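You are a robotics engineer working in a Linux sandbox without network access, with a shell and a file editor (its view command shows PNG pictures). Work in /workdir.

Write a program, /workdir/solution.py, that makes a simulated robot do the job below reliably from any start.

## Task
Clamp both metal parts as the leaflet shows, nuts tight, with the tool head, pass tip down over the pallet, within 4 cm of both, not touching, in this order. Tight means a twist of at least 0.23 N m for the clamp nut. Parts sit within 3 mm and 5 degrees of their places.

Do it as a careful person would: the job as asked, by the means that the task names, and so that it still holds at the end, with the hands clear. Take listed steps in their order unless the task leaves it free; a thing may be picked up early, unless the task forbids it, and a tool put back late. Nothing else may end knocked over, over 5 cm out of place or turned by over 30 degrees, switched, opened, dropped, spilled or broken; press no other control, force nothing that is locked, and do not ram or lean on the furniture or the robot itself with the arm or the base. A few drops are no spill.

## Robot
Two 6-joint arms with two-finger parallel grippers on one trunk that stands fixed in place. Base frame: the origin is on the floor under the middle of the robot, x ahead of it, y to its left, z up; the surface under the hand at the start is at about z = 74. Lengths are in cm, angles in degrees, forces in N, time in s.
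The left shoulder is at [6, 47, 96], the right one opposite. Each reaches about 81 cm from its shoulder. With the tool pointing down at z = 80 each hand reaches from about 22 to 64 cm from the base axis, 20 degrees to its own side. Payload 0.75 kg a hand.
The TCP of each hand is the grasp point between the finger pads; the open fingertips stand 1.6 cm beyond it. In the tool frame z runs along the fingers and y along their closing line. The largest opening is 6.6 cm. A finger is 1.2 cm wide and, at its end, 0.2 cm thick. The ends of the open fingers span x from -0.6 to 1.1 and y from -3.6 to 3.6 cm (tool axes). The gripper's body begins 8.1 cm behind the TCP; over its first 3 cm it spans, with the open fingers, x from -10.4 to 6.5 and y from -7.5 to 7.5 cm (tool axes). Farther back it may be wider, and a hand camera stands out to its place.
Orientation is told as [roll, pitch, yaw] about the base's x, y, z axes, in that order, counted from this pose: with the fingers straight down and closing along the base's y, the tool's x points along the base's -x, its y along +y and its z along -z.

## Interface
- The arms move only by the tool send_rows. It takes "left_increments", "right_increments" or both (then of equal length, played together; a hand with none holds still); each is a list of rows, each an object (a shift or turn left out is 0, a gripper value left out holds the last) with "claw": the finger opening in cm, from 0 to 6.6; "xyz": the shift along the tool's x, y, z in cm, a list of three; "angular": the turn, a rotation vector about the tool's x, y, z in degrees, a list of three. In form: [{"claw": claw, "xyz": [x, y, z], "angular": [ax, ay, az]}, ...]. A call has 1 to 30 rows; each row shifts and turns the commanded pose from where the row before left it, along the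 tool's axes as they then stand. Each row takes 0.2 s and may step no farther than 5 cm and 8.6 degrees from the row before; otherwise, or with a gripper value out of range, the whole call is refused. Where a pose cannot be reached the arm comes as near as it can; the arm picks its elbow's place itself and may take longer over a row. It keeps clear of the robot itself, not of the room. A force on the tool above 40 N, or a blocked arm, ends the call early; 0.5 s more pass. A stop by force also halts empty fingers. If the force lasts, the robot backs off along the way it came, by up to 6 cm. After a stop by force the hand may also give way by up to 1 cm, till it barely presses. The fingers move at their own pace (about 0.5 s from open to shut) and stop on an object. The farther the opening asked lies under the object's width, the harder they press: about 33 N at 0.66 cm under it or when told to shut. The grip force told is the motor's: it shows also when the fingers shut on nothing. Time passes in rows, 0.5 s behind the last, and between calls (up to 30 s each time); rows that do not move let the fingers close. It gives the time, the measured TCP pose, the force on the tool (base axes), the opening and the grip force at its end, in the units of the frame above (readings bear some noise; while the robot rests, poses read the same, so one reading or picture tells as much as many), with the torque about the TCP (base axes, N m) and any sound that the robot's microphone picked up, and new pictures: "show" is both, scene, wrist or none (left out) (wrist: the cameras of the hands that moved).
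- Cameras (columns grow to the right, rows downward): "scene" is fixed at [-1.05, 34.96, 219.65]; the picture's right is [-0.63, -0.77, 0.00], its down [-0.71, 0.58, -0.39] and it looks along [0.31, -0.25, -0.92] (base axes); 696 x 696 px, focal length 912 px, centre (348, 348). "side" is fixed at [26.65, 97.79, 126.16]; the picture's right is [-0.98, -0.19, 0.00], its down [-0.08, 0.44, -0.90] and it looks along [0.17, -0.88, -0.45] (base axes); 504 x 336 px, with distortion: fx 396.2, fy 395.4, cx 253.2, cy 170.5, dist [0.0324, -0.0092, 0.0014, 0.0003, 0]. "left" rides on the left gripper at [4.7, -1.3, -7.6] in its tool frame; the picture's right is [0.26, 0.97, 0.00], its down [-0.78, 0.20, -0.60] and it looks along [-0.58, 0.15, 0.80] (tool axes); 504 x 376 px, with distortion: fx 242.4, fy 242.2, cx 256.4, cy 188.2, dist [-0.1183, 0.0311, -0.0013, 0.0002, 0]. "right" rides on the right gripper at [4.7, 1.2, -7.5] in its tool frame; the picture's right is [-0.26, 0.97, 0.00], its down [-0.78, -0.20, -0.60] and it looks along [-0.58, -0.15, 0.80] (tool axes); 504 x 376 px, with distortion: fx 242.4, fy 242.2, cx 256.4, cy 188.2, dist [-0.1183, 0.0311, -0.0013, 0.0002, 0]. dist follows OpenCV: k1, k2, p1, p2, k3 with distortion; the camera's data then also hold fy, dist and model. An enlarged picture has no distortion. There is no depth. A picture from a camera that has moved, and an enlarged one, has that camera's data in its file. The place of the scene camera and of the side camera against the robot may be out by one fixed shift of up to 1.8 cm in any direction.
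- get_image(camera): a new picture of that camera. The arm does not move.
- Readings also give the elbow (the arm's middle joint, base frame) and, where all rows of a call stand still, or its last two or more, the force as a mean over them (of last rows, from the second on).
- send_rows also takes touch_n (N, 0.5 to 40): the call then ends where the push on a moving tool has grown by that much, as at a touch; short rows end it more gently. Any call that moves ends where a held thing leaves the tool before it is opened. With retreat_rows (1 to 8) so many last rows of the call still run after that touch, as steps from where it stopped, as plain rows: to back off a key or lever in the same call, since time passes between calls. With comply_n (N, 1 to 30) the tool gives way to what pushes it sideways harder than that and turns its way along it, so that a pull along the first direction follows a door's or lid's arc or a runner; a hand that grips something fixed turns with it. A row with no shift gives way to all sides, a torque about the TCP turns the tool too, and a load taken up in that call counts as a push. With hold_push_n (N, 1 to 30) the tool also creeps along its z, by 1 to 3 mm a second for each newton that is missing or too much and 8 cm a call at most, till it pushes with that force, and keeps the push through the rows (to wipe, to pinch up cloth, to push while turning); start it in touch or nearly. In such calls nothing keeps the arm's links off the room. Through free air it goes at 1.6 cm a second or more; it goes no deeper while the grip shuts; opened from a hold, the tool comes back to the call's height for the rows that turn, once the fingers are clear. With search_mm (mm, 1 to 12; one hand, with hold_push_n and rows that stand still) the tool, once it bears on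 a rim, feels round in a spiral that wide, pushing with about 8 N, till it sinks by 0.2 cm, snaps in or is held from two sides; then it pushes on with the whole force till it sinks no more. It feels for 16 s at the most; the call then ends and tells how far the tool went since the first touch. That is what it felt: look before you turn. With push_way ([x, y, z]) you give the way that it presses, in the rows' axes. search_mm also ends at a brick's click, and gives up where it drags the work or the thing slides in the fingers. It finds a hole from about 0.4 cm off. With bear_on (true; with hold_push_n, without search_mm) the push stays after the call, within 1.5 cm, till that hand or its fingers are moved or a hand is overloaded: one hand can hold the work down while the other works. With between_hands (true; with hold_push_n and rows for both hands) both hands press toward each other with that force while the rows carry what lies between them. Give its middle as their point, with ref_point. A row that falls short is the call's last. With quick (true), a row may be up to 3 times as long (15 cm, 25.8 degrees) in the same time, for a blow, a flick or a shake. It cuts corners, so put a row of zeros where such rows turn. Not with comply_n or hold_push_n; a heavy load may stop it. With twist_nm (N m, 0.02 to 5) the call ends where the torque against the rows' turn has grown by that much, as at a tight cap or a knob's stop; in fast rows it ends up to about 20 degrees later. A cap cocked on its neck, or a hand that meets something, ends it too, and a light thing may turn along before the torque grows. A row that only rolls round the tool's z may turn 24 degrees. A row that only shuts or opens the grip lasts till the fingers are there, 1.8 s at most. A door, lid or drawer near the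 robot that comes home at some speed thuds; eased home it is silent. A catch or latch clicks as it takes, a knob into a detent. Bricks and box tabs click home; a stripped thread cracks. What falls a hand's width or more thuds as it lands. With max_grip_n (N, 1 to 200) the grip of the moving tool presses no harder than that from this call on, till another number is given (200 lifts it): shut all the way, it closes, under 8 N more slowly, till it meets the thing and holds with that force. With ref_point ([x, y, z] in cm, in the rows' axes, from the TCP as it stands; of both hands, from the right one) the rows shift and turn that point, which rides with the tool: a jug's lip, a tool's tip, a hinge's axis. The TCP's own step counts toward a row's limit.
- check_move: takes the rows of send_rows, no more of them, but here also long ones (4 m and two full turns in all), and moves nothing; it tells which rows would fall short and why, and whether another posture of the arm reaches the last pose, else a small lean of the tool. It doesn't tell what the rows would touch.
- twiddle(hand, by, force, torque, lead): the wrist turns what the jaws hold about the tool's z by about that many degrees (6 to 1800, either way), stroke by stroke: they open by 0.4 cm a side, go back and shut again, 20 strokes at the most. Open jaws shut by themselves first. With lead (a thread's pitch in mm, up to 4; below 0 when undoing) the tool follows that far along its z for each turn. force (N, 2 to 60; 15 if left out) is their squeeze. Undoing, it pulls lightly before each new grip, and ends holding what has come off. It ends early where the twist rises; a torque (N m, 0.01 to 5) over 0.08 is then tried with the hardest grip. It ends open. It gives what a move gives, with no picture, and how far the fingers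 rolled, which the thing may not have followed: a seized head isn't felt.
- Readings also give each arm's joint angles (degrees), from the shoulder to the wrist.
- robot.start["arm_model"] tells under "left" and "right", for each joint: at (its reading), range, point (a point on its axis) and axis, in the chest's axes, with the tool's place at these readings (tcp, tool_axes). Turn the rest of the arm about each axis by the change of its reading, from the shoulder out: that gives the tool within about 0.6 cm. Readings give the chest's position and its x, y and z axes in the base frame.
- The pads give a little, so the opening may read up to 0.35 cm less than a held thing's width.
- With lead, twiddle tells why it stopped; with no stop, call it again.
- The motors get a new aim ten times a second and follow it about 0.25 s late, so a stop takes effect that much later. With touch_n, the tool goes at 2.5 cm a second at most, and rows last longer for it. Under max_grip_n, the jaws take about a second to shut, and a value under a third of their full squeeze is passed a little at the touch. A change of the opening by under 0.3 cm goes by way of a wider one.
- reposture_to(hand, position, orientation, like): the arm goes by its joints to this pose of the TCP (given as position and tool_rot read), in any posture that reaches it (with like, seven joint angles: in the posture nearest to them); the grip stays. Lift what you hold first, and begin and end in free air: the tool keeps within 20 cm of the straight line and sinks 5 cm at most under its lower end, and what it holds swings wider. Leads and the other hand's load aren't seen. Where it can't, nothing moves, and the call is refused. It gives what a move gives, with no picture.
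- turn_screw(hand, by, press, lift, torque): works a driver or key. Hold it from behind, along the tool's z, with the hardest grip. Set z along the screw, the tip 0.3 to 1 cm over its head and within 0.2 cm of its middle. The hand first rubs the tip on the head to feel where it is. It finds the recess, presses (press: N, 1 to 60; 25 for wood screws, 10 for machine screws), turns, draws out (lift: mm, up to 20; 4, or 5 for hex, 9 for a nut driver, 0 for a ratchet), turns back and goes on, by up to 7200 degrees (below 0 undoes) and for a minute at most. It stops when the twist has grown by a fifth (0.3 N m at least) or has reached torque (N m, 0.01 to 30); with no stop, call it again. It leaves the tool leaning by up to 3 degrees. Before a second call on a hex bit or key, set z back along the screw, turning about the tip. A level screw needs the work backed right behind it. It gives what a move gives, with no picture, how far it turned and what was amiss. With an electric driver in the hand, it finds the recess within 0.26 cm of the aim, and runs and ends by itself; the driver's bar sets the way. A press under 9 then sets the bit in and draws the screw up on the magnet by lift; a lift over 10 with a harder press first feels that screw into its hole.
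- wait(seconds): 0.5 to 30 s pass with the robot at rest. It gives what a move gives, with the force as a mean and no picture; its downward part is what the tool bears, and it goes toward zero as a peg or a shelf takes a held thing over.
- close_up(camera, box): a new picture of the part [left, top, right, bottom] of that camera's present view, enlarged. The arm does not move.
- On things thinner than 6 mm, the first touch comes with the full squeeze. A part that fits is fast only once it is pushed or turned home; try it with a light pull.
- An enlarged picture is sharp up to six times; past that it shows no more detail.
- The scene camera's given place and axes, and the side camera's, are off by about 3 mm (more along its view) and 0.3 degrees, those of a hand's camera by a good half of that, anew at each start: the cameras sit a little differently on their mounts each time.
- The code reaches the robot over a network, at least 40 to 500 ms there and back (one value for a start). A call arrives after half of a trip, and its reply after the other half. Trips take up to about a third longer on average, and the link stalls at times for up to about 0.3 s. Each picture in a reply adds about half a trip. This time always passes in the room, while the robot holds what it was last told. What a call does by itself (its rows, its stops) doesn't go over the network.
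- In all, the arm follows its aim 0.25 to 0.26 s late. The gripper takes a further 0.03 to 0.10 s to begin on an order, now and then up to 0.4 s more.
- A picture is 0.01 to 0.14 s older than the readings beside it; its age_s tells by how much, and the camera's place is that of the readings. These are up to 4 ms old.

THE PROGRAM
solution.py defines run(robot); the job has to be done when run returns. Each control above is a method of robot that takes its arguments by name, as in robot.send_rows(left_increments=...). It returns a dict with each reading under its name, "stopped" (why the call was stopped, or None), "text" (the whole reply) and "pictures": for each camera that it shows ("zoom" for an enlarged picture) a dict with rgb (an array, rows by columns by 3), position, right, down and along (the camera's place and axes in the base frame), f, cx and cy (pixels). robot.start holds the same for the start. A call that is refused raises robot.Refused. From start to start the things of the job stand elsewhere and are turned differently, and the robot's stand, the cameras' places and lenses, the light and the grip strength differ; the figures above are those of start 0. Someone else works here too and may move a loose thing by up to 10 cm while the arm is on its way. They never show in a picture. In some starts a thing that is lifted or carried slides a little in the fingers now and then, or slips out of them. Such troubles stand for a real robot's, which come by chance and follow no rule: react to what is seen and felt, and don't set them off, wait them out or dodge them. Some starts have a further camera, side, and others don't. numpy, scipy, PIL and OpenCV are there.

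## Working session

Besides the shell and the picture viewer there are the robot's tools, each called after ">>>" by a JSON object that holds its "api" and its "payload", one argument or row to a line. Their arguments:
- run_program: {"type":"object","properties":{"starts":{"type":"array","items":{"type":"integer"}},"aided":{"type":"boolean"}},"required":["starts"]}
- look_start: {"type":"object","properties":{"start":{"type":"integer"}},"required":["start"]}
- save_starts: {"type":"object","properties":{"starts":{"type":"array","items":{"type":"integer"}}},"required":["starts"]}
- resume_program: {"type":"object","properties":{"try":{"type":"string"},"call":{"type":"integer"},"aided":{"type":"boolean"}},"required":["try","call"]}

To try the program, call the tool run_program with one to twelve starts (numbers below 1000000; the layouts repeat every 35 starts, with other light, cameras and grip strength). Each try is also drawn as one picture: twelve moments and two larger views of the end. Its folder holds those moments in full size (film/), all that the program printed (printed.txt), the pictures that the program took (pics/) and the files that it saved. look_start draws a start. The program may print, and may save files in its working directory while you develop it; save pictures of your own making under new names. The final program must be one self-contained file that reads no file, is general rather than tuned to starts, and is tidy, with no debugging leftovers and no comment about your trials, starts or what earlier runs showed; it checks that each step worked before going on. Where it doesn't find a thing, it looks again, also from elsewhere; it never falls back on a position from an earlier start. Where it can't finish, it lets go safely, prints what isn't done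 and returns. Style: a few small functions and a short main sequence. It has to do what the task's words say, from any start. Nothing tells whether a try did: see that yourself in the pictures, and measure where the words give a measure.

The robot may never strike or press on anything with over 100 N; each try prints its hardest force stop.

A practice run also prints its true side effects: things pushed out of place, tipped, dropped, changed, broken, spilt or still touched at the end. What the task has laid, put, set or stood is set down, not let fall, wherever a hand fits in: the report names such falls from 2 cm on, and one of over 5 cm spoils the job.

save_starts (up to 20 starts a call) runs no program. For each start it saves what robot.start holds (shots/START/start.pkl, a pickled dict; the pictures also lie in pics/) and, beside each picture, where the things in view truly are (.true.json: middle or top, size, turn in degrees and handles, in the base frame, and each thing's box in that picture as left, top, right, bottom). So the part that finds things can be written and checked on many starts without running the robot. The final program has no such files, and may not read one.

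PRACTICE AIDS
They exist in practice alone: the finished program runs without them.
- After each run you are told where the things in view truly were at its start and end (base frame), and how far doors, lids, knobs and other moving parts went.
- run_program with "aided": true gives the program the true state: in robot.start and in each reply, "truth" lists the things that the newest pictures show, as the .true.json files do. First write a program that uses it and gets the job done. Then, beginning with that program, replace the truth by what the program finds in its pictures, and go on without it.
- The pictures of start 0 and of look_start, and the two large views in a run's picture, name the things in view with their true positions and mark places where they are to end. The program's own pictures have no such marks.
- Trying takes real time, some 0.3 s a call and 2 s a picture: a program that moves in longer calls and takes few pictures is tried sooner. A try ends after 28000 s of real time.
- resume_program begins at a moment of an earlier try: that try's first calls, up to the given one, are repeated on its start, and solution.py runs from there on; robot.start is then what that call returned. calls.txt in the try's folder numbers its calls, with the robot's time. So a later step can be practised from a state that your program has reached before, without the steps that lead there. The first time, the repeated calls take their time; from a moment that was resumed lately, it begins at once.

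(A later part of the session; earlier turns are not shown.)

```bash
cd /workdir; cat src/e_arm.py src/i_plan.py
```

```text
# ---------------------------------------------------------------- arms

UPPER_ARM, FOREARM, WRIST, CRANK = 30.59, 30.0, 19.97, 11.3
LIMITS = np.array([[-170, 170], [-100, 67], [34, 165], [-120, 120], [12, 122], [-170, 170]])
MOUNTS = {'left': pose((4.712, -1.251, -7.471)) @ turn(-31.168, -23.956, 72.464),
          'right': pose((4.727, 1.252, -7.599)) @ turn(-25.667, -33.353, 100.806)}
OPEN, TRUNK = 6.6, 18.0


def tool_at(shoulder, joints):
    """The tool's pose. The joints: waist, shoulder, elbow, forearm roll, wrist pitch, twist."""
    waist, lift, bend, roll, pitch, twist = np.moveaxis(joints, -1, 0)
    elbow = pose(shoulder) @ turn(z=waist) @ turn(y=lift + CRANK - 90) @ shift(x=UPPER_ARM) @ turn(y=bend - CRANK)
    return elbow @ shift(x=FOREARM) @ turn(x=roll) @ turn(y=pitch) @ shift(x=WRIST) @ turn(x=twist) @ turn(y=90)


def posture(shoulder, tool):
    """The joints' angles, axes and places for a pose of the tool; beyond its reach the elbow is straight."""
    x, y, z = (axis(tool, k) for k in range(3))
    wrist = spot(tool) - WRIST * z
    arm = wrist - shoulder
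    span = length(arm)
    slope = np.arcsin(arm[..., 2] / span)
    upper, fore = (np.arccos(np.clip((a * a + span * span - b * b) / (2 * a * span), -1, 1))
                   for a, b in ((UPPER_ARM, FOREARM), (FOREARM, UPPER_ARM)))
    out = unit(arm * (1, 1, 0))
    side = np.cross(UP, out)
    forearm = out * np.cos(fore - slope)[..., None] - UP * np.sin(fore - slope)[..., None]
    joints = stack(heading(arm), 90 - CRANK - np.degrees(slope + upper), np.degrees(upper + fore) + CRANK,
                   np.degrees(np.arctan2(dot(z, side), -dot(z, np.cross(forearm, side)))), angle(z, forearm),
                   np.degrees(np.arctan2(dot(forearm, y), -dot(forearm, x))))
    axes = stack(UP, side, side, forearm, unit(np.cross(forearm, z)), z)
    return joints, axes, stack(shoulder, shoulder, wrist - FOREARM * forearm, wrist, wrist, wrist)


def read_pose(reply, side):
    rotation = Rotation.from_euler('xyz', reply[side + '_tool_rot'], degrees=True).as_matrix()
    return pose(reply[side + '_position'], rotation @ np.diag([-1.0, 1.0, -1.0]))


class Misreading:
    """How the hand truly lies against its reading. A Kalman filter learns it from views of the pallet.

    Its state: turns about the joints' axes at the tool, offsets of the joints, of the base and of the tool,
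    and a rest that holds only near the pose of the last view.
    """
    SPREAD = np.array([1, 1.5, 1.5, 3.5, 1.5, 1.5] + [0.3] * 6 + [2, 2, 0.4, 0.4, 0.4, 3]
                      + [0.15] * 3 + [0.3] * 3 + [0.15] * 3 + [0.4] * 3)
    MIDDLE = np.array([45.0, 0.0, 80.0])

    def __init__(self, shoulder):
        self.shoulder, self.last = shoulder, np.eye(4)
        self.state, self.doubt = np.zeros(30), np.diag(self.SPREAD ** 2)

    def nearness(self, read):
        return np.exp(-distance(read, self.last) / 25 - turn_between(read, self.last) / 90)

    def slopes(self, read, nearness):
        _, axes, points = posture(self.shoulder, read)
        swing = np.radians(np.cross(axes, spot(read)[..., None] - points, axis=-2))
        own, none = read[..., :3, :3], 0 * read[..., :3, :3]
        same = none + np.eye(3)
        lever = np.radians(np.cross(same, (spot(read) - self.MIDDLE)[..., None], axis=-2))
        near = same * np.asarray(nearness)[..., None, None]
        return np.block([[0 * axes, swing, same, lever, own, none, near, none],
                         [axes, axes, none, same, none, own, none, near]])

    def true(self, read):
        return about(spot(read), self.slopes(read, self.nearness(read)) @ self.state) @ read

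    def reading(self, true, rounds=3):
        read = true
        for _ in range(rounds):
            read = read @ inverse(self.true(read)) @ true
        return read

    def spread(self, read):
        """How unsure the true pose is: three shifts and three turns."""
        nearness = self.nearness(read)
        slopes = self.slopes(read, nearness)
        return np.sqrt(np.diag(slopes @ self.doubt @ slopes.T) + (1 - nearness ** 2) * self.SPREAD[24:] ** 2)

    def drop_base_offset(self):
        """Forget the base's offset along the table, and tell how all that was seen moves with that."""
        offset = self.state[12:18] * (1, 1, 0, 0, 0, 1)
        self.state[12:18] -= offset
        return inverse(about(self.MIDDLE, offset))

    def learn(self, read, true, information, pivot):
        """Take in that the hand truly lay there; the information is about its motion round the pivot."""
        keep = np.r_[np.ones(24), np.full(6, self.nearness(read))]
        self.state, self.last = self.state * keep, read
        self.doubt = self.doubt * np.outer(keep, keep) + np.diag((1 - keep ** 2) * self.SPREAD ** 2)
        believed = self.true(read)
        miss = np.r_[spot(true) - spot(believed), turn_of(true @ inverse(believed))]
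        carry = np.eye(6)
        carry[:3, 3:] = np.radians(np.cross(np.eye(3), pivot - spot(believed))).T
        noise = np.linalg.inv(carry.T @ information @ carry + 1e-3 * np.eye(6)) + np.diag([0.02] * 3 + [0.06] * 3) ** 2
        slopes = self.slopes(read, 1.0)
        gain = self.doubt @ slopes.T @ np.linalg.inv(slopes @ self.doubt @ slopes.T + noise)
        self.state, self.doubt = self.state + gain @ miss, self.doubt - gain @ slopes @ self.doubt


class Arm:
    """One arm with its gripper and camera. Poses given to it are true ones; aim and read are the robot's."""

    def __init__(self, robot, side):
        self.robot, self.side = robot, side
        self.sign = 1 if side == 'left' else -1
        self.shoulder = np.array([6.0, 47.0 * self.sign, 96.0])
        self.misreading, self.mount = Misreading(self.shoulder), MOUNTS[side]
        self.lens = robot.start['pictures'][side]
        self.take(robot.start)
        self.aim, self.slack = self.read, np.zeros(6)
        self.told_mount = inverse(self.read) @ camera_of(self.lens)

    def take(self, reply):
        self.reply, self.read = reply, read_pose(reply, self.side)
        self.width = reply[self.side + '_grip_width']

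    @property
    def tool(self):
        return self.misreading.true(self.read)

    def joints(self, read):
        return posture(self.shoulder, read)[0]

    def lag(self, joints, slack):
        """How far the joints trail their aims; slack runs from -1 to 1 with the way they last moved."""
        load = length((spot(tool_at(self.shoulder, joints)) - self.shoulder)[..., :2])[..., None] / 20 - 1.55
        bias = np.array([0, 0, 0.1, 0, -0.1, 0]) + load * np.array([0, -0.55, 0, 0, 0, 0])
        return bias + slack * (np.array([0.17, 0.8, 0.35, 0.08, 0.15, 0.08]) + load * np.array([0, 0.3, 0, 0, 0, 0]))

    def send(self, rows, aim, **options):
        """Send rows that end at this aim. Tells why the arm did not get there, if it did not."""
        self.take(self.robot.send_rows(**{self.side + '_increments': rows}, **options))
        stopped = self.reply['stopped'] or ('out of reach' if 'out of reach' in self.reply['text'] else None)
        note('STOP', self.side, stopped[:110], spot(self.read)) if stopped else None
        self.aim, self.slack = (self.read, np.zeros(6)) if stopped else (aim, self.slack)
        return stopped

    def play(self, aims, claw=None):
        """Send the arm through these aims, with the fingers set anew at the outset if an opening is given."""
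        steps = []
        for before, after in zip([self.aim, *aims], aims):
            count = int(max(distance(before, after) / 4.8, turn_between(before, after) / 8.3)) + 1
            steps.extend(blend(before, after, np.arange(1, count + 1) / count))
        for first in range(0, len(steps), 30):
            batch = np.array(steps[first:first + 30])
            moves = inverse(np.array([self.aim, *batch[:-1]])) @ batch
            rows = [{'xyz': spot(move).tolist(), 'angular': turn_of(move).tolist()} for move in moves]
            if claw is not None:
                rows[0]['claw'] = float(np.clip(claw, 0, OPEN))
            stopped = self.send(rows, batch[-1])
            if stopped:
                return stopped
        return None

    def follow(self, path, claw=None):
        """Move through free air along a path of readings, leading each joint by its friction."""
        joints = self.joints(np.array([self.read, *path]))
        joints[:, 2] = np.maximum(joints[:, 2], LIMITS[2, 0] - 6)
        marks, slacks = joints[0], []
        for now in joints[1:]:
            moved = np.abs(now - marks) > 0.07
            self.slack, marks = np.where(moved, np.sign(now - marks), self.slack), np.where(moved, now, marks)
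            slacks.append(self.slack)
        aims = tool_at(self.shoulder, joints[1:] + self.lag(joints[1:], np.array(slacks)))
        stopped = self.play([*aims, aims[-1]], claw)
        if not stopped:
            self.aim = self.aim_to_stay()
        return stopped

    def aim_to_stay(self):
        """The aim that goes with the present reading while nothing touches the hand."""
        joints = self.joints(self.read)
        return tool_at(self.shoulder, joints + self.lag(joints, self.slack))

    def push(self):
        """How far the hand is held up over its aim; each cm makes about 5 N."""
        return self.aim_to_stay()[2, 3] - self.aim[2, 3]

    def relax(self):
        self.slack = np.zeros(6)
        self.play([self.aim_to_stay()] * 2)

    def nudge(self, goal, point):
        """Move towards a pose close by, so that above all this point, which rides with the tool, gets there.

        The wrist does it, with the shoulder for the way down, as a joint that turns back first has to take up its
        play. The elbow is kept taut against a push from below.
        """
        joints, axes, pivots = posture(self.shoulder, self.read)
        motion, weights = goal @ inverse(self.tool), np.array([30, 30, 12, 1, 1, 1])
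        slopes = np.vstack([np.radians(np.cross(axes, point[:, None] - pivots, axis=0)), axes])
        wanted = np.r_[apply(motion, point) - point, turn_of(motion)]
        used, change = [1, 3 if joints[4] > 30 else 0, 4, 5], np.zeros(6)
        change[used] = lsq_linear(weights[:, None] * slopes[:, used], weights * wanted, ([0, -2, -2, -4], [2, 2, 2, 4])).x
        slack = np.where(np.abs(change) > 0.05, np.sign(change), self.slack)
        slack[1:3] = 1
        change += self.lag(joints, slack) - self.lag(joints, self.slack)
        self.slack = slack
        return self.play([tool_at(self.shoulder, self.joints(self.aim) + change)] * 2)

    def grip(self, width):
        self.play([self.aim] * 3, width)

    def roll(self, twist, step=23.5, claw=None, **options):
        """Turn the last joint to this angle, once the fingers have got to their opening if one is given."""
        degrees = twist - self.joints(self.aim)[5]
        count = int(abs(degrees) / step) + 1
        rows = [{'claw': claw}] * (claw is not None) + [{'angular': [0, 0, degrees / count]}] * count
        return self.send(rows + [{'xyz': [0, 0, 0]}], self.aim @ turn(z=degrees), **options)

    def swing(self, start, end, step=3.5):
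        """Readings on the way that the joints take from one pose to another, the height changing evenly."""
        joints = self.joints(np.array([start, end]))
        shares = np.linspace(0, 1, 41)
        poses = tool_at(self.shoulder, joints[0] + np.outer(shares, joints[1] - joints[0]))
        pace = max(distance(poses[:-1], poses[1:]).max() / step, turn_between(poses[:-1], poses[1:]).max() / 7.5)
        count = int(40 * pace) + 1
        shares = np.arange(1, count + 1) / count
        poses = tool_at(self.shoulder, joints[0] + np.outer(shares, joints[1] - joints[0]))
        poses[:, 2, 3] = start[2, 3] + shares * (end[2, 3] - start[2, 3])
        return poses

    def look(self, points=None, blockers=()):
        """A picture that these points fill, or the whole view."""
        size = np.array(self.lens['rgb'].shape[1::-1], float)
        low, high = np.zeros(2), size
        if points is not None:
            local = apply(inverse(self.tool @ self.mount), points)
            flat = local[:, :2] / np.maximum(local[:, 2:], 1)
            flat *= 1 + self.lens['dist'][0] * np.minimum(dot(flat, flat), 1)[:, None]
            pixels = np.clip(flat * self.lens['f'] + (self.lens['cx'], self.lens['cy']), 0, size)
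            half = size / 2 * np.clip(np.max(np.ptp(pixels, axis=0) / size), 0.2, 1)
            low = np.clip((pixels.min(0) + pixels.max(0)) / 2 - half, 0, size - 2 * half)
            high = low + 2 * half
        picture = self.robot.close_up(camera=self.side, box=[int(c) for c in (*low, *high)])['pictures']['zoom']
        self.read = camera_of(picture) @ inverse(self.told_mount)
        return View(picture, self.tool @ self.mount, [(hand_shape(self.width), self.tool, 0.1), *blockers])


# ---------------------------------------------------------------- choosing hands, grasps and stops on the way

MOVE_COST = 3.0


def tool_costs(arm, tools, widths, relief, rise=4.0, most_lean=56):
    """How bad each of these poses is for taking or leaving a thing, with a straight rise above it."""
    costs = np.full(len(tools), np.inf)
    lean, slant = angle(axis(tools, 2), -UP), np.abs(90 - angle(axis(tools, 1), UP))
    span = length(apply(tools, (0, 0, -WRIST)) - arm.shoulder)
    chosen = np.flatnonzero((lean < most_lean) & (slant < 36) & (span < UPPER_ARM + FOREARM + 1))
    if not len(chosen):
        return costs
    costs[chosen] = np.maximum(strain(arm, tools[chosen]), strain(arm, shift(z=rise) @ tools[chosen]))
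    sight = angle(tools[:, :3, :3] @ unit(PINCH - spot(arm.mount)), -UP)
    costs += (lean / 32) ** 2 + (slant / 14) ** 2 + (np.maximum(sight - 35, 0) / 40) ** 2
    for width in np.unique(widths):
        chosen = np.flatnonzero(np.isfinite(costs) & (widths == width))
        tight, wide = (relief.clearance(tools[chosen], min(width + more, OPEN)) for more in (0.6, 1.8))
        room = relief.over(apply(tools[chosen], body_points(width)), relief.wide).min(-1)
        costs[chosen] += np.select([(tight < -0.6) | (room < 0.4), tight < 0], [np.inf, 4 - 40 * tight]) + 1.5 * (wide < 0)
        costs[chosen] += np.clip(2.2 - room, 0, 2) ** 2 + np.abs(arm.joints(tools[chosen])[:, 5]) / 600
    return costs


@dataclass
class Goal:
    """The poses that a thing is to be brought to in one grasp, the free rise over them, and the most lean."""
    places: list
    rise: float = 4.0
    most_lean: float = 56


def leaving_costs(bench, kind, goal, relief):
    """For each arm and grasp: the least cost of holding the thing at the goal."""
    widths = np.repeat(kind.widths, len(kind.symmetries))
    costs = [np.max([tool_costs(arm, (place @ kind.symmetries @ kind.grasps[:, None]).reshape(-1, 4, 4), widths,
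                                relief, goal.rise, goal.most_lean) for place in goal.places], 0) for arm in bench.arms]
    return np.reshape(costs, (-1, len(kind.symmetries))).min(1)


def taking_costs(bench, thing, relief):
    """For each arm and grasp: the least cost of taking the thing where it lies, and the tool's pose for that."""
    kind = thing.kind
    tools = thing.place @ kind.symmetries @ kind.grasps[:, None, None] @ SLANTED[:, None]
    tools = tools.reshape(len(kind.grasps), -1, 4, 4)
    widths = np.repeat(kind.widths, tools.shape[1])
    costs = np.repeat(kind.costs, len(kind.symmetries), 1)
    for missed in bench.misses:
        if length(spot(missed) - thing.middle) < kind.radius + 3:
            costs += 3 * np.exp(-(turn_between(missed, tools) / 30) ** 2 - (distance(missed, tools) / 2) ** 2)
    costs = np.vstack([costs + tool_costs(arm, tools.reshape(-1, 4, 4), widths, relief).reshape(costs.shape)
                       for arm in bench.arms])
    return costs.min(1), tools[np.arange(len(costs)) % len(tools), costs.argmin(1)]


def free_spots(bench, relief, radius, middle=(38, 0), count=10):
    """Roomy spots on the table or on a board, first those near the middle."""
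    cells = np.stack(np.meshgrid(*map(np.arange, relief.CELLS), indexing='ij'), -1)
    points = np.dstack([relief.CORNER + relief.STEP * cells, relief.height])
    bare = on_grid(cv2.morphologyEx(bench.bare.astype(np.uint8), cv2.MORPH_CLOSE, np.ones((7, 7))) & bench.table, points)
    flats = (bare & (np.abs(relief.height - level) < 0.2) for level in (TABLE, TABLE + BOARD))
    room = sum(cv2.distanceTransform(flat, cv2.DIST_L2, 5) for flat in flats)[::2, ::2].ravel() * relief.STEP
    points = points[::2, ::2].reshape(-1, 3)
    worth = np.minimum(room - radius, 3) - length((points[:, :2] - middle) * (0.12, 0.2))
    worth[(room < radius + 0.8) | (points[:, 0] > 64) | (np.abs(points[:, 1]) > 60)] = -np.inf
    spots = []
    while len(spots) < count and np.isfinite(worth.max()):
        spots.append(points[worth.argmax()])
        worth[length(points - spots[-1]) < 3.5 + len(spots)] = -np.inf
    return spots


def stopovers(bench, kind, relief, lying, *where):
    """Poses in which the thing can be put down to be taken up anew."""
    return [pose(point) @ turn(z=yaw) @ rest for point in free_spots(bench, relief, min(kind.radius, 5), *where)
            for rest in kind.rests[:2 if lying else 1] for yaw in kind.yaws(rest)[::2]
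            if relief.over(apply(pose(point) @ turn(z=yaw) @ rest, kind.points), relief.wide).min() > -0.1]


@dataclass
class Move:
    """One carry: the arm, the tool's pose for taking, the width it grips, and the stopover (None for the goal)."""
    cost: float
    arm: Arm
    tool: np.ndarray
    width: float
    stopover: np.ndarray


def plan_move(bench, thing, goal):
    """The first carry of the cheapest series that brings the thing to the goal."""
    kind, relief = thing.kind, bench.relief(thing)
    thing.place = shift(z=bench.floor.settling(apply(thing.place, kind.points))) @ thing.place
    taking, tools = taking_costs(bench, thing, relief)
    onward = leaving_costs(bench, kind, goal, relief)
    targets = [None] * len(onward)
    if (taking + onward).min() > MOVE_COST + taking.min() + onward.min():
        upright = (thing.place @ kind.symmetries)[:, 2, 2].max() > 0.8
        poses = stopovers(bench, kind, relief, not upright)
        costs = np.reshape([leaving_costs(bench, kind, Goal([place]), relief) for place in poses], (-1, len(onward)))
        for _ in range(3 if poses else 0):
            via = costs + (costs + np.tile(kind.costs[:, 0], 2) + onward).min(1)[:, None] + MOVE_COST
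            targets = [poses[k] if better else old
                       for k, better, old in zip(via.argmin(0), via.min(0) < onward, targets)]
            onward = np.minimum(onward, via.min(0))
    best = np.argmin(taking + onward)
    return Move((taking + onward)[best], bench.arms[best // len(kind.grasps)], tools[best],
                kind.widths[best % len(kind.grasps)], targets[best])


def seat_goal(bench, seat):
    return Goal([bench.pallet @ seat.place], seat.entry + 3, 47)


def pass_goal(bench):
    return Goal([bench.pallet @ place for place in PASS], 3, 85)
```

```bash
cd /workdir; sed -n 100,175p /tmp/mock0/log.txt | cut -c1-220
```

```text
[125 154s]   low [-0.00  0.00  0.51] 0.00
[126 155s]   low [-0.00 -0.00  0.06] 0.00
[127 156s]   low [-0.00  0.00 -0.39] -0.00
[128 157s]   low [ 0.00  0.00 -0.41] 0.43
[129 158s]   low [ 0.00  0.01 -0.41] 0.88
[130 158s] held tread insert 0.65 0.65 91 [-0.00  0.00 -0.04] [ 0.82 -0.24  0.04] #50
[130 158s] LOWERED tread insert [-0.02 -0.01 -0.37] [ 0.20  1.08 -0.00] [0.00 0.00 0.00]
[134 162s] pallet left 0.71 225 [ 0.01 -0.06 -0.02] [ 0.01 -0.02  0.03] #51
[135 162s] thing tread insert 0.50 133 [ 0.01 -0.24 -0.74] [-6.45 -0.88  0.74] #52
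[135 162s] thing tread insert 0.52 126 [ 0.04 -0.08 -0.91] [-2.92 -0.25  0.18] #53
[135 162s] thing tread insert 0.44 122 [ 0.18  0.07 -0.21] [-0.06  0.04  0.02] #54
[135 162s] SEATED tread insert 0.52 [-0.01  0.03 -0.31] [ 0.27 -2.92  0.18]
[135 162s] SAVED
[135 162s] PLAN hub blank [51.41 34.98 76.65] 1.00 0.63 left 15.00 None
[137 166s] thing hub blank 0.35 249 [-0.00 -0.09 -0.23] [-0.03  0.78  0.01] #55
[137 166s] rival 0.33 hub blank 0.33 [-0.11 -0.06  0.06] 1.00
[139 169s] thing hub blank 0.41 259 [ 0.04 -0.00 -0.03] [-0.38 -0.13  1.47] #56
[142 173s] settled [ 0.01 -0.00 -0.00] [ 0.10  0.06 -0.00]
[143 174s] gripped 4.88 5.20 33.00
[145 176s] held hub blank 0.46 0.46 231 [ 0.00  0.01 -0.03] [ 0.58  0.24 -0.16] #57
[147 181s] held hub blank 0.38 0.38 191 [ 0.01  0.00 -0.00] [ 0.29 -0.04 -0.08] #58
[148 181s] pallet left 0.74 119 [ 0.01 -0.08  0.09] [0.37 0.31 0.13] #59
[150 183s] held hub blank 0.35 0.35 191 [ 0.00 -0.00 -0.00] [ 0.02 -0.05 -0.01] #60
[151 183s] pallet left 0.75 134 [ 0.02  0.01 -0.07] [ 0.02 -0.05 -0.14] #61
[151 183s] lined [-0.01 -0.02  2.86] [-0.06  0.10  0.15]
[153 184s] held hub blank 0.33 0.33 191 [-0.00  0.00  0.00] [-0.01  0.02  0.00] #62
[154 184s] pallet left 0.75 158 [-0.01 -0.02  0.00] [-0.15  0.03  0.07] #63
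[154 184s] lined [-0.01 -0.00  1.99] [ 0.12 -0.01 -0.05]
[154 184s]   low [-0.01 -0.00  1.99] 0.00
[155 186s]   low [-0.00 -0.00  1.54] 0.00
[156 187s]   low [-0.01  0.00  1.34] -0.00
[157 188s]   low [0.00 0.00 1.14] -0.00
[158 189s]   low [-0.00  0.01  0.93] -0.00
[159 190s]   low [ 0.01 -0.00  0.73] -0.00
[160 191s]   low [-0.01  0.00  0.47] 0.00
[161 192s]   low [ 0.00 -0.00  0.02] 0.00
[162 193s]   low [-0.00  0.00 -0.09] 0.34
[163 194s]   low [ 0.00  0.00 -0.09] 0.79
[164 195s]   low [ 0.01  0.02 -0.09] 1.24
[165 195s] held hub blank 0.32 0.32 191 [-0.00 -0.00  0.00] [ 0.02 -0.00 -0.01] #64
[165 195s] LOWERED hub blank [ 0.01  0.01 -0.08] [0.68 0.35 0.02] [0.00 0.00 0.00]
[169 199s] pallet left 0.77 270 [ 0.02 -0.01 -0.01] [-0.05  0.03 -0.03] #65
[170 199s] thing hub blank 0.19 244 [ 0.03 -0.07  0.01] [-1.90 -1.01  0.02] #66
[170 199s] thing hub blank 0.19 243 [ 0.03 -0.07 -0.58] [-1.93 -1.00  0.37] #67
[170 199s] thing hub blank 0.14 221 [ 0.00  0.03 -0.15] [-1.37 -1.07 -0.38] #68
[170 199s] SEATED hub blank 0.19 [ 0.01 -0.00  0.01] [ 1.02 -1.89  0.02]
[172 202s] pallet left 0.70 207 [-0.02 -0.03 -0.06] [-0.31  0.12  0.01] #69
[173 202s] thing hub blank 0.23 293 [ 0.02 -0.03  0.20] [-0.16 -0.89 -0.04] #70
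[173 202s] thing hub blank 0.23 293 [ 0.02 -0.03 -0.38] [-0.18 -0.93 -0.21] #71
[173 202s] thing hub blank 0.21 292 [ 0.02  0.00 -0.85] [-0.35 -0.92  0.49] #72
[173 202s] SEATED hub blank 0.23 [ 0.03 -0.01  0.20] [ 0.89 -0.16 -0.04]
[175 207s] pallet left 0.69 257 [ 0.04  0.02 -0.03] [ 0.07  0.29 -0.03] #73
[176 207s] thing hub blank 0.22 294 [ 0.06  0.02 -0.16] [ 0.59 -0.13  0.08] #74
[176 207s] thing hub blank 0.21 294 [ 0.05  0.02 -0.70] [ 0.64 -0.12  0.38] #75
[176 207s] thing hub blank 0.21 285 [ 0.02  0.01 -0.74] [ 0.25 -1.62 -0.11] #76
[176 207s] SEATED hub blank 0.22 [ 0.00  0.06 -0.16] [0.13 0.60 0.08]
[176 207s] TROUBLE the hub blank is not in its place
[178 210s] survey [43.07 -3.04 74.00]  #77
[180 212s] survey [43.07  7.96 74.00]  #78
[183 221s] survey [ 43.07 -14.04  74.00]  #79
[185 224s] survey [53.07 -3.04 74.00]  #80
[187 229s] survey [33.07 -3.04 74.00]  #81
[189 232s] pallet right 0.70 431 [ 0.03 -0.01 -0.03] [-0.12  0.05 -0.10] #82
[190 232s] deck hub blank 0.16 [43.14 -3.03 78.52] #83
[192 234s] pallet right 0.75 431 [-0.03 -0.02  0.06] [0.01 0.25 0.04] #84
[193 234s] deck hub blank 0.12 [43.09 -3.05 78.90] #85
[196 243s] pallet left 0.69 401 [ 0.03 -0.03  0.06] [0.21 0.31 0.08] #86
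[197 243s] deck hub blank 0.02 [38.44 14.08 78.84] #87
[199 245s] pallet left 0.78 297 [0.02 0.03 0.04] [0.21 0.36 0.05] #88
[200 245s] deck hub blank 0.10 [46.21 20.72 78.86] #89
[202 248s] survey [31.00  6.00 74.00]  #90
[204 250s] survey [44.00  6.00 74.00]  #91
[206 251s] survey [57.00  6.00 74.00]  #92
[208 253s] survey [57.00 22.00 74.00]  #93
[210 255s] survey [44.00 22.00 74.00]  #94
[212 257s] survey [31.00 22.00 74.00]  #95
```

```bash
cd /workdir; cat mock.py; cat src/c_models.py
```

```text
"""Offline stand-in for the robot: python3 mock.py START  (runs solution.py in /tmp/mockSTART)"""
import sys,os,runpy,pickle,cv2,numpy as np
sys.path.insert(0,'/workdir')
from dev import truth_of
G=runpy.run_path('/workdir/solution.py');G=G['pose'].__globals__
globals().update({k:v for k,v in G.items() if not k.startswith('__')})
SH={'pallet':(pallet_shape(),(225,215,220),3.8),'dowel pin':(pin_shape(),(200,195,190),1.3),'heel post':(post_shape(),(120,110,105),1.3),'clamp nut':(nut_shape(),(30,28,28),1.3),'hub blank':(hub_shape(),(210,210,215),1.9),'tread insert':(insert_shape(),(205,195,200),1.9),'long strap':(strap_shape(4.1),(75,68,92),.6),'short strap':(strap_shape(2.9),(80,60,55),.6),'tool head':(tool_shape(),(130,125,125),7.25)}
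def faces(sh):
    if not hasattr(sh,'faces'):
        sh.faces=[]
        for c,pl in zip(sh.corners,sh.solids):
            sh.faces.append([(p,c[abs(c@p[:3]+p[3])<3e-3]) for p in pl])
    return sh.faces
class Robot:
    class Refused(Exception): pass
    def __init__(s,n):
        rng=np.random.default_rng(n);s.rng=rng
        st=pickle.load(open(f'/workdir/shots/{n%35}/start.pkl','rb'));s.t=0;s.things=[];s.truth=truth_of(n)
        for o in s.truth:
            if o['name'] in SH:
                sh,col,h=SH[o['name']];tilt=o['tilt'] if o['tilt']>45 else 0
                P=pose(o['centre'])@turn(z=o['yaw']+90*(45<tilt<135))@turn(y=tilt)@shift(x=.6*(o['name']=='long strap'),z=-h)
                s.things.append([o['name'],sh,P,col])
            elif 'board' in o['name']:
                sh=board_shape(o['name'][0]=='c').box((-10,10),(-15,15),(0,.8))
                s.things.append([o['name'],sh,pose((*o['centre'][:2],74))@turn(z=o['yaw']),(80,100,128)])
        y=s.things[0][2][1,3]
        s.things.append(['leaflet',Shape().solid([(a,b,c) for a,c in((0,0),(14.8,26.5),(19.3,0)) for b in(-21,21)]),pose((max(64,s.things[0][2][0,3]+20),y,74)),(235,230,215)])
        s.h={}
        for side,sg in(('left',1),('right',-1)):
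            m=Misreading(np.array([6,47*sg,96.]));m.state[:12]=rng.normal(size=12)*m.SPREAD[:12]*.8
            s.h[side]=dict(read=read_pose(st,side),aim=read_pose(st,side),w=6.6,m=m,mount=pose(rng.normal(size=3)*.1)@MOUNTS[side],held=None,S=m.shoulder)
        s.start=s.reply();s.start['pictures']={k:dict(st['pictures'][k],**s.cam(k)) for k in s.h}
        if os.environ.get('AIDED'): s.start['truth']=s.truth
    def cam(s,k):
        c=s.h[k]['read']@MOUNTS[k];return dict(position=spot(c),right=c[:3,0],down=c[:3,1],along=c[:3,2])
    def tool(s,k): return s.h[k]['m'].true(s.h[k]['read'])
    def reply(s,stopped=None):
        o=dict(stopped=stopped,text='',time_s=s.t,pictures={})
        for k,h in s.h.items():
            o[k+'_position']=spot(h['read']).round(2);o[k+'_tool_rot']=Rotation.from_matrix(h['read'][:3,:3]@np.diag([-1.,1,-1])).as_euler('xyz',degrees=True).round(1)
            o[k+'_grip_width']=h['w'];o[k+'_finger_force']=33.*(h['held'] is not None);o[k+'_wrist_force']=np.zeros(3);o[k+'_wrist_torque']=np.array([0,0,h.get('tq',0)])
        return o
    def wait(s,seconds): s.t+=seconds;return s.reply()
    def grip(s,k,w):
        h=s.h[k];T=s.tool(k)
        if h['held'] is not None:
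            if w>h['w']+.2: h['held']=None;h['w']=w
            return
        if w<h['w']:
            ys=np.arange(-h['w']/2,h['w']/2,.02)
            for t in s.things[1:]:
                ins=np.any([t[1].gap(apply(inverse(t[2])@T,stack(.3,ys,z)))<0 for z in(1.5,1.2,.9)],0)
                if ins.any() and np.ptp(ys[ins])>w:
                    t[2]=T@shift(y=-ys[ins].mean())@inverse(T)@t[2];h['held']=(t,inverse(T)@t[2]);h['w']=np.ptp(ys[ins])-.2;return
        h['w']=w
    def send_rows(s,left_increments=None,right_increments=None,**kw):
        for k,rows in(('left',left_increments),('right',right_increments)):
            if not rows: continue
            h=s.h[k]
            if len(rows)>30: raise s.Refused('rows')
            for r in rows:
                d=pose(r.get('xyz',(0,0,0)))@turn(*r.get('angular',(0,0,0)))
                if length(spot(d))>5 or length(turn_of(d))>(24 if abs(np.array(r.get('angular',(0,0,0)))[:2]).max()<1e-9 else 8.6): raise s.Refused('step')
                h['aim']=h['aim']@d
                qa,q=posture(h['S'],h['aim'])[0],posture(h['S'],h['read'])[0]
                a=Arm.lag(type('A',(),dict(shoulder=h['S'])),qa,np.array([[1],[-1]]))
                h['read']=tool_at(h['S'],np.clip(q,qa-a[0],qa-a[1]))
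                h['tq']=0
                if h['held'] is not None:
                    t=h['held'][0];L=apply(inverse(s.things[0][2]),spot(t[2]))
                    if t[0]=='clamp nut' and 'xyz' not in r and 'angular' in r:
                        t[2]=shift(z=max(5.6-L[2],-r['angular'][2]/360*.125))@t[2];h['held']=(t,inverse(s.tool(k))@t[2])
                    else:
                        N=s.tool(k)@h['held'][1];M=apply(inverse(s.things[0][2]),spot(N))
                        if abs(M[1])<.5 and abs(M[0])<18 and t[0]!='tool head': low={'dowel pin':1.6+2.6*(N[2,2]<0),'heel post':1.8,'clamp nut':min(6.35,L[2]),'long strap':4.4,'short strap':4.4}.get(t[0],3);up=74+low-N[2,3]
                        else: up=74+.8*any('board' in b[0] and (abs(apply(inverse(b[2]),spot(N))[:2])<(10,15)).all() for b in s.things)-apply(N,t[1].extent())[:,2].min()
                        if up>0: h['read']=shift(z=up)@h['read']
                        t[2]=s.tool(k)@h['held'][1]
                    h['tq']=.4*(t[0]=='clamp nut' and L[2]<5.63)
                if 'claw' in r: s.grip(k,r['claw'])
                if h['tq']>kw.get('twist_nm',9): h['aim']=h['read'];return s.reply('the twist has grown')
                s.t+=.2
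                pts=apply(s.tool(k),np.vstack([finger_points(h['w']),body_points(h['w'])]))
                for t in s.things:
                    if (h['held'] is None or t is not h['held'][0]) and length(pts-spot(t[2])).min()<32 and t[1].gap(apply(inverse(t[2]),pts)).min()<-.25: print('HIT',t[0],round(s.t,1))
                if pts[:,2].min()<73.9: print('HIT table',round(s.t,1))
        s.t+=.6;return s.reply()
    def close_up(s,camera,box):
        h=s.h[camera];lens=s.start['pictures'][camera];b=np.array(box,float)
        c=(b.reshape(2,2)-(lens['cx'],lens['cy']))/lens['f'];c*=1-lens['dist'][0]*np.minimum(dot(c,c),1)[:,None]
        f=504/(c[1,0]-c[0,0]);cx,cy=-c[0]*f
        pic=dict(rgb=np.zeros((376,504,3),np.uint8),f=f,cx=cx,cy=cy,**s.cam(camera));v=View(pic,s.tool(camera)@h['mount'])
        im=np.empty((376,504,3),np.uint8);im[:]=(160,125,88)
        def poly(p,col):
            if ((p-v.eye)@v.camera[:3,2]).min()>.3: cv2.fillConvexPoly(im,cv2.convexHull(np.clip(v.project(p)*16,-3e5,3e5).round().astype(np.int32)),[int(x) for x in col],cv2.LINE_8,4)
        items=[]
        for n,sh,P,col in s.things+[['hand',hand_shape(h['w']),s.tool(camera),(20,20,20)]]:
            for c,fs in zip(sh.corners,faces(sh)):
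                w=apply(P,c);flat=np.ptp(c,axis=0).max()>12.9
                items.append(((not flat,w[:,2].min().round(1)-.01*length(w.mean(0)-v.eye) if n!='hand' else 999),n,P,fs,col))
        a=np.linspace(0,6.283,20)
        for _,n,P,fs,col in sorted(items,key=lambda i:i[0]):
            e=apply(inverse(P),v.eye)
            for p,c in fs:
                if p[:3]@e+p[3]>0 and len(c)>2: poly(apply(P,c),np.array(col)*(.45+.55*max(0,(P[:3,:3]@p[:3])[2])))
            if n=='pallet':
                for x in PIN_HOLES+POST_HOLES: r=.65 if x in PIN_HOLES else .55;poly(apply(P,stack(x+r*np.cos(a),r*np.sin(a),3)),(70,65,65))
        pic['rgb']=np.clip(cv2.GaussianBlur(im,(0,0),.7)+s.rng.normal(size=im.shape)*2,0,255).astype(np.uint8);s.t+=.3
        return dict(pictures=dict(zoom=pic),stopped=None,text='')
    def tell(s,bench):
        K={k.name:k for k in STOCK};D=bench.pallet@inverse(s.things[0][2])
        for n,sh,P,col in s.things[1:]:
            if n in K: bench.things.append(Thing(K[n],D@P))
            elif n=='leaflet': bench.fixtures.append((LEAFLET,D@P))
            else: bench.fixtures+=[(PLATE,D@P),(BOARDS[n[0]=='c'],D@P)]
        bench.table[:]=(GRID[...,0]>24.5)&(abs(GRID[...,1])<66);bench.bare=bench.table>0;bench.floor=Relief(bench.fixtures)
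if __name__=='__main__':
    n=int(sys.argv[1]);os.makedirs(f'/tmp/mock{n}',exist_ok=True);os.chdir(f'/tmp/mock{n}');os.system('rm -rf dbg')
    r=Robot(n);G['run'](r);P=r.things[0][2]
    print('time',round(r.t),[(t[0][:7],*spot(inverse(P)@t[2]).round(1).tolist()) for t in r.things[1:] if 'board' not in t[0] and t[0]!='leaflet'])


# ---------------------------------------------------------------- the things of the job

BOARD, DECK, STUD_TOP, LEDGE, THREAD_START, THREAD_END = 0.8, 3.0, 7.6, 1.4, 6.35, 5.6
PART_HEIGHT = 3.8
STUDS, PIN_HOLES, POST_HOLES, HUB_PIN, INSERT_MIDDLE = (-13.7, 2.1, 13.7), (-8.8, -2.8), (-16.7, 16.7), 7.9, -5.8


def pallet_shape():
    shape = Shape(0.4)
    ends = [-19.2, *(x + side for x in STUDS for side in (-0.52, 0.52)), 19.2]
    for x0, x1 in zip(ends[::2], ends[1::2]):
        shape.box((x0, x1), (-6.5, 6.5), (0, DECK))
        shape.line((x0, -6.5, DECK), (x1, -6.5, DECK), (x1, 6.5, DECK), (x0, 6.5, DECK), closed=True)
    shape.spacing = 0.2
    for x in PIN_HOLES + POST_HOLES:
        shape.ring(0.65 if x in PIN_HOLES else 0.55, DECK, x)
    for x in STUDS:
        shape.cone(0.39, DECK, 0.39, STUD_TOP - 0.15, x).ring(0.3, STUD_TOP, x)
    return shape.cone(0.8, DECK, 0.8, DECK + 1.05, HUB_PIN).ring(0.65, DECK + 1.2, HUB_PIN)


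def pin_shape():
    shape = Shape(0.12).cone(0.6, 0.18, 0.6, 2.42).ring(0.6, 0.18).ring(0.6, 2.42).ring(0.42, 0).ring(0.42, 2.6)
    return shape.cone(0.42, 0, 0.6, 0.18, outline=False).cone(0.6, 2.42, 0.42, 2.6, outline=False)


def post_shape():
    shape = Shape(0.15).cone(1.1, 1.2, 1.1, 2.52).ring(1.1, 1.2).ring(1.1, 2.52).ring(1.02, 2.6)
    return shape.cone(0.5, 0.15, 0.5, 1.2).ring(0.5, 0.15).ring(0.35, 0).cone(0.35, 0, 0.5, 0.15, outline=False)


def nut_shape():
    shape = Shape(0.15).cone(1.39, 1.4, 1.39, 2.55).ring(1.37, 1.45).ring(1.37, 2.55).ring(0.43, 2.6)
    return shape.cone(0.85, 0, 0.85, 1.4).ring(0.85, 0.03).ring(0.45, 0)


def hub_shape():
    shape = Shape(0.3).cone(4.2, 0, 4.2, 1.34).ring(4.2, 0).ring(4.17, 1.37)
    return shape.cone(2.6, LEDGE, 2.6, 3.7).ring(2.6, 3.7).ring(2.5, 3.8).ring(2.1, 3.8)


def insert_shape():
    shape = Shape(0.3).box((-6.3, 6.3), (-2.7, 2.7), (0, 1.35))
    arc = [(y, 2.77 - 0.52 * (y / 2.7) ** 2) for y in np.linspace(-2.7, 2.7, 7)]
    shape.solid([(x, y, z) for x in (-4.48, 4.48) for y, z in arc + [(-2.7, 1.35), (2.7, 1.35)]])
    shape.solid([(x, y * side, z) for x in (-4.0, 4.0) for side in (-1, 1) for y, z in ((2.5, 2), (2, 3.2), (0.7, 3.7))])
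    shape.line((-6.3, -2.7, 0), (6.3, -2.7, 0), (6.3, 2.7, 0), (-6.3, 2.7, 0), closed=True)
    for s in (-1, 1):
        shape.line((4.5 * s, -2.7, 1.35), (6.3 * s, -2.7, 1.35), (6.3 * s, 2.7, 1.35), (4.5 * s, 2.7, 1.35))
        shape.line(*((4.48 * s, y, z) for y, z in arc)).line((-4.5, 2.7 * s, 2.25), (4.5, 2.7 * s, 2.25))
        for y in (-2.7, 2.7):
            shape.line((6.3 * s, y, 0), (6.3 * s, y, 1.35))
    return shape


def strap_shape(tail):
    """A strap with its slot at the origin and its nose along x; the short one has a nose at both ends."""
    back = [(-tail, 1.2)] if tail > 3 else [(-1.6, 1.2), (-tail, 0.55)]
    side = [(-tail, 0), (2.9, 0), (2.9, 0.55), (1.6, 1.2)] + back
    shape = Shape(0.2).solid([(x, y, z) for x, z in side for y in (-1.2, 1.2)])
    for y in (-1.2, 1.2):
        shape.line(*((x, y, z) for x, z in side), closed=True)
    for x, z in side:
        shape.line((x, -1.2, z), (x, 1.2, z))
    quarter = [(0.66, 0.17), (0.57, 0.39), (0.35, 0.48)]
    half = quarter + [(-x, y) for x, y in quarter[::-1]]
    for z in (0, 1.2):
        shape.line(*((x * s, y * s, z) for s in (1, -1) for x, y in half), closed=True)
    return shape


def tool_shape():
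    """The tool head with its tip at the origin."""
    shape = Shape(0.25).cone(0.38, 0.1, 0.4, 3.5).cone(1.4, 3.8, 1.4, 5.5).cone(1.25, 5.5, 1.25, 8.2)
    shape.cone(2.3, 8.2, 2.3, 9.7).cone(1.59, 9.7, 0.89, 14.5)
    return shape.ring(1.4, 3.8).ring(1.4, 5.5).ring(2.3, 8.25).ring(2.3, 9.65).ring(0.89, 14.5)


def board_shape(for_clamps):
    """The rim, the label and the holders of one of the two blue boards."""
    shape = Shape(0.6).box((-5, 5), (-14.8, -14), (BOARD - 0.2, BOARD))
    shape.line((-10, -15, BOARD), (10, -15, BOARD), (10, 15, BOARD), (-10, 15, BOARD), closed=True)
    shape.spacing = 0.25
    shape.line((-5, -14, BOARD), (5, -14, BOARD))
    posts = [(1.05, 2.0, *at) for at in ((-6.2, 11.5), (-6.2, 5), (-1.2, -10.5), (4.8, -10.5))]
    if for_clamps:
        posts = [(2.05, 6.6, -2.1, 10.5)] + [(0.35, 1.8, 6, y) for y in (2.5, -4, -10.5)]
        for y in (2.5, -4, -10.5):
            shape.box((-6.2, -2.2), (y - 0.8, y + 0.8), (BOARD, 1.2))
            shape.line((-6.2, y - 0.8, 1.2), (-2.2, y - 0.8, 1.2), (-2.2, y + 0.8, 1.2), (-6.2, y + 0.8, 1.2), closed=True)
    for radius, top, x, y in posts:
        shape.cone(radius, BOARD, radius, top, x, y).ring(radius, top, x, y)
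    return shape


def leaflet_shape():
    """The leaflet, with the middle of its front foot at the origin."""
    shape = Shape(0.6).solid([(x, y, z) for x, z in ((0, 0), (14.8, 26.5), (19.3, 0)) for y in (-21, 21)])
    return shape.line((14.8, -21, 26.5), (0, -21, 0), (0, 21, 0), (14.8, 21, 26.5))


def finger_section(width, back):
    """The corners of both fingers' cross-sections this far behind their tips, in the tool's frame."""
    inner, outer, far = width / 2 + 0.098 * back, width / 2 + 0.17 + 0.448 * min(back, 5.5), -0.2 - 0.357 * back
    return np.array([[(x, y * side, 1.6 - back) for x, y in
                      ((far, inner), (0.8 + 0.3 * back, inner), (0.8 + 0.195 * back, outer), (far, outer))]
                     for side in (-1, 1)])


def hand_shape(width):
    shape = Shape(0.1)
    for tip, middle, wide, root in zip(*(finger_section(width, back) for back in (0, 3, 5.5, 8))):
        shape.solid([*tip, *wide, *root]).line(*tip, closed=True)
        for a, b in zip(tip, middle):
            shape.line(a, b)
    return shape


PALLET, LEAFLET, BOARDS = pallet_shape(), leaflet_shape(), (board_shape(False), board_shape(True))
PLATE = Shape().box((-10, 10), (-15, 15), (0, BOARD))
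```

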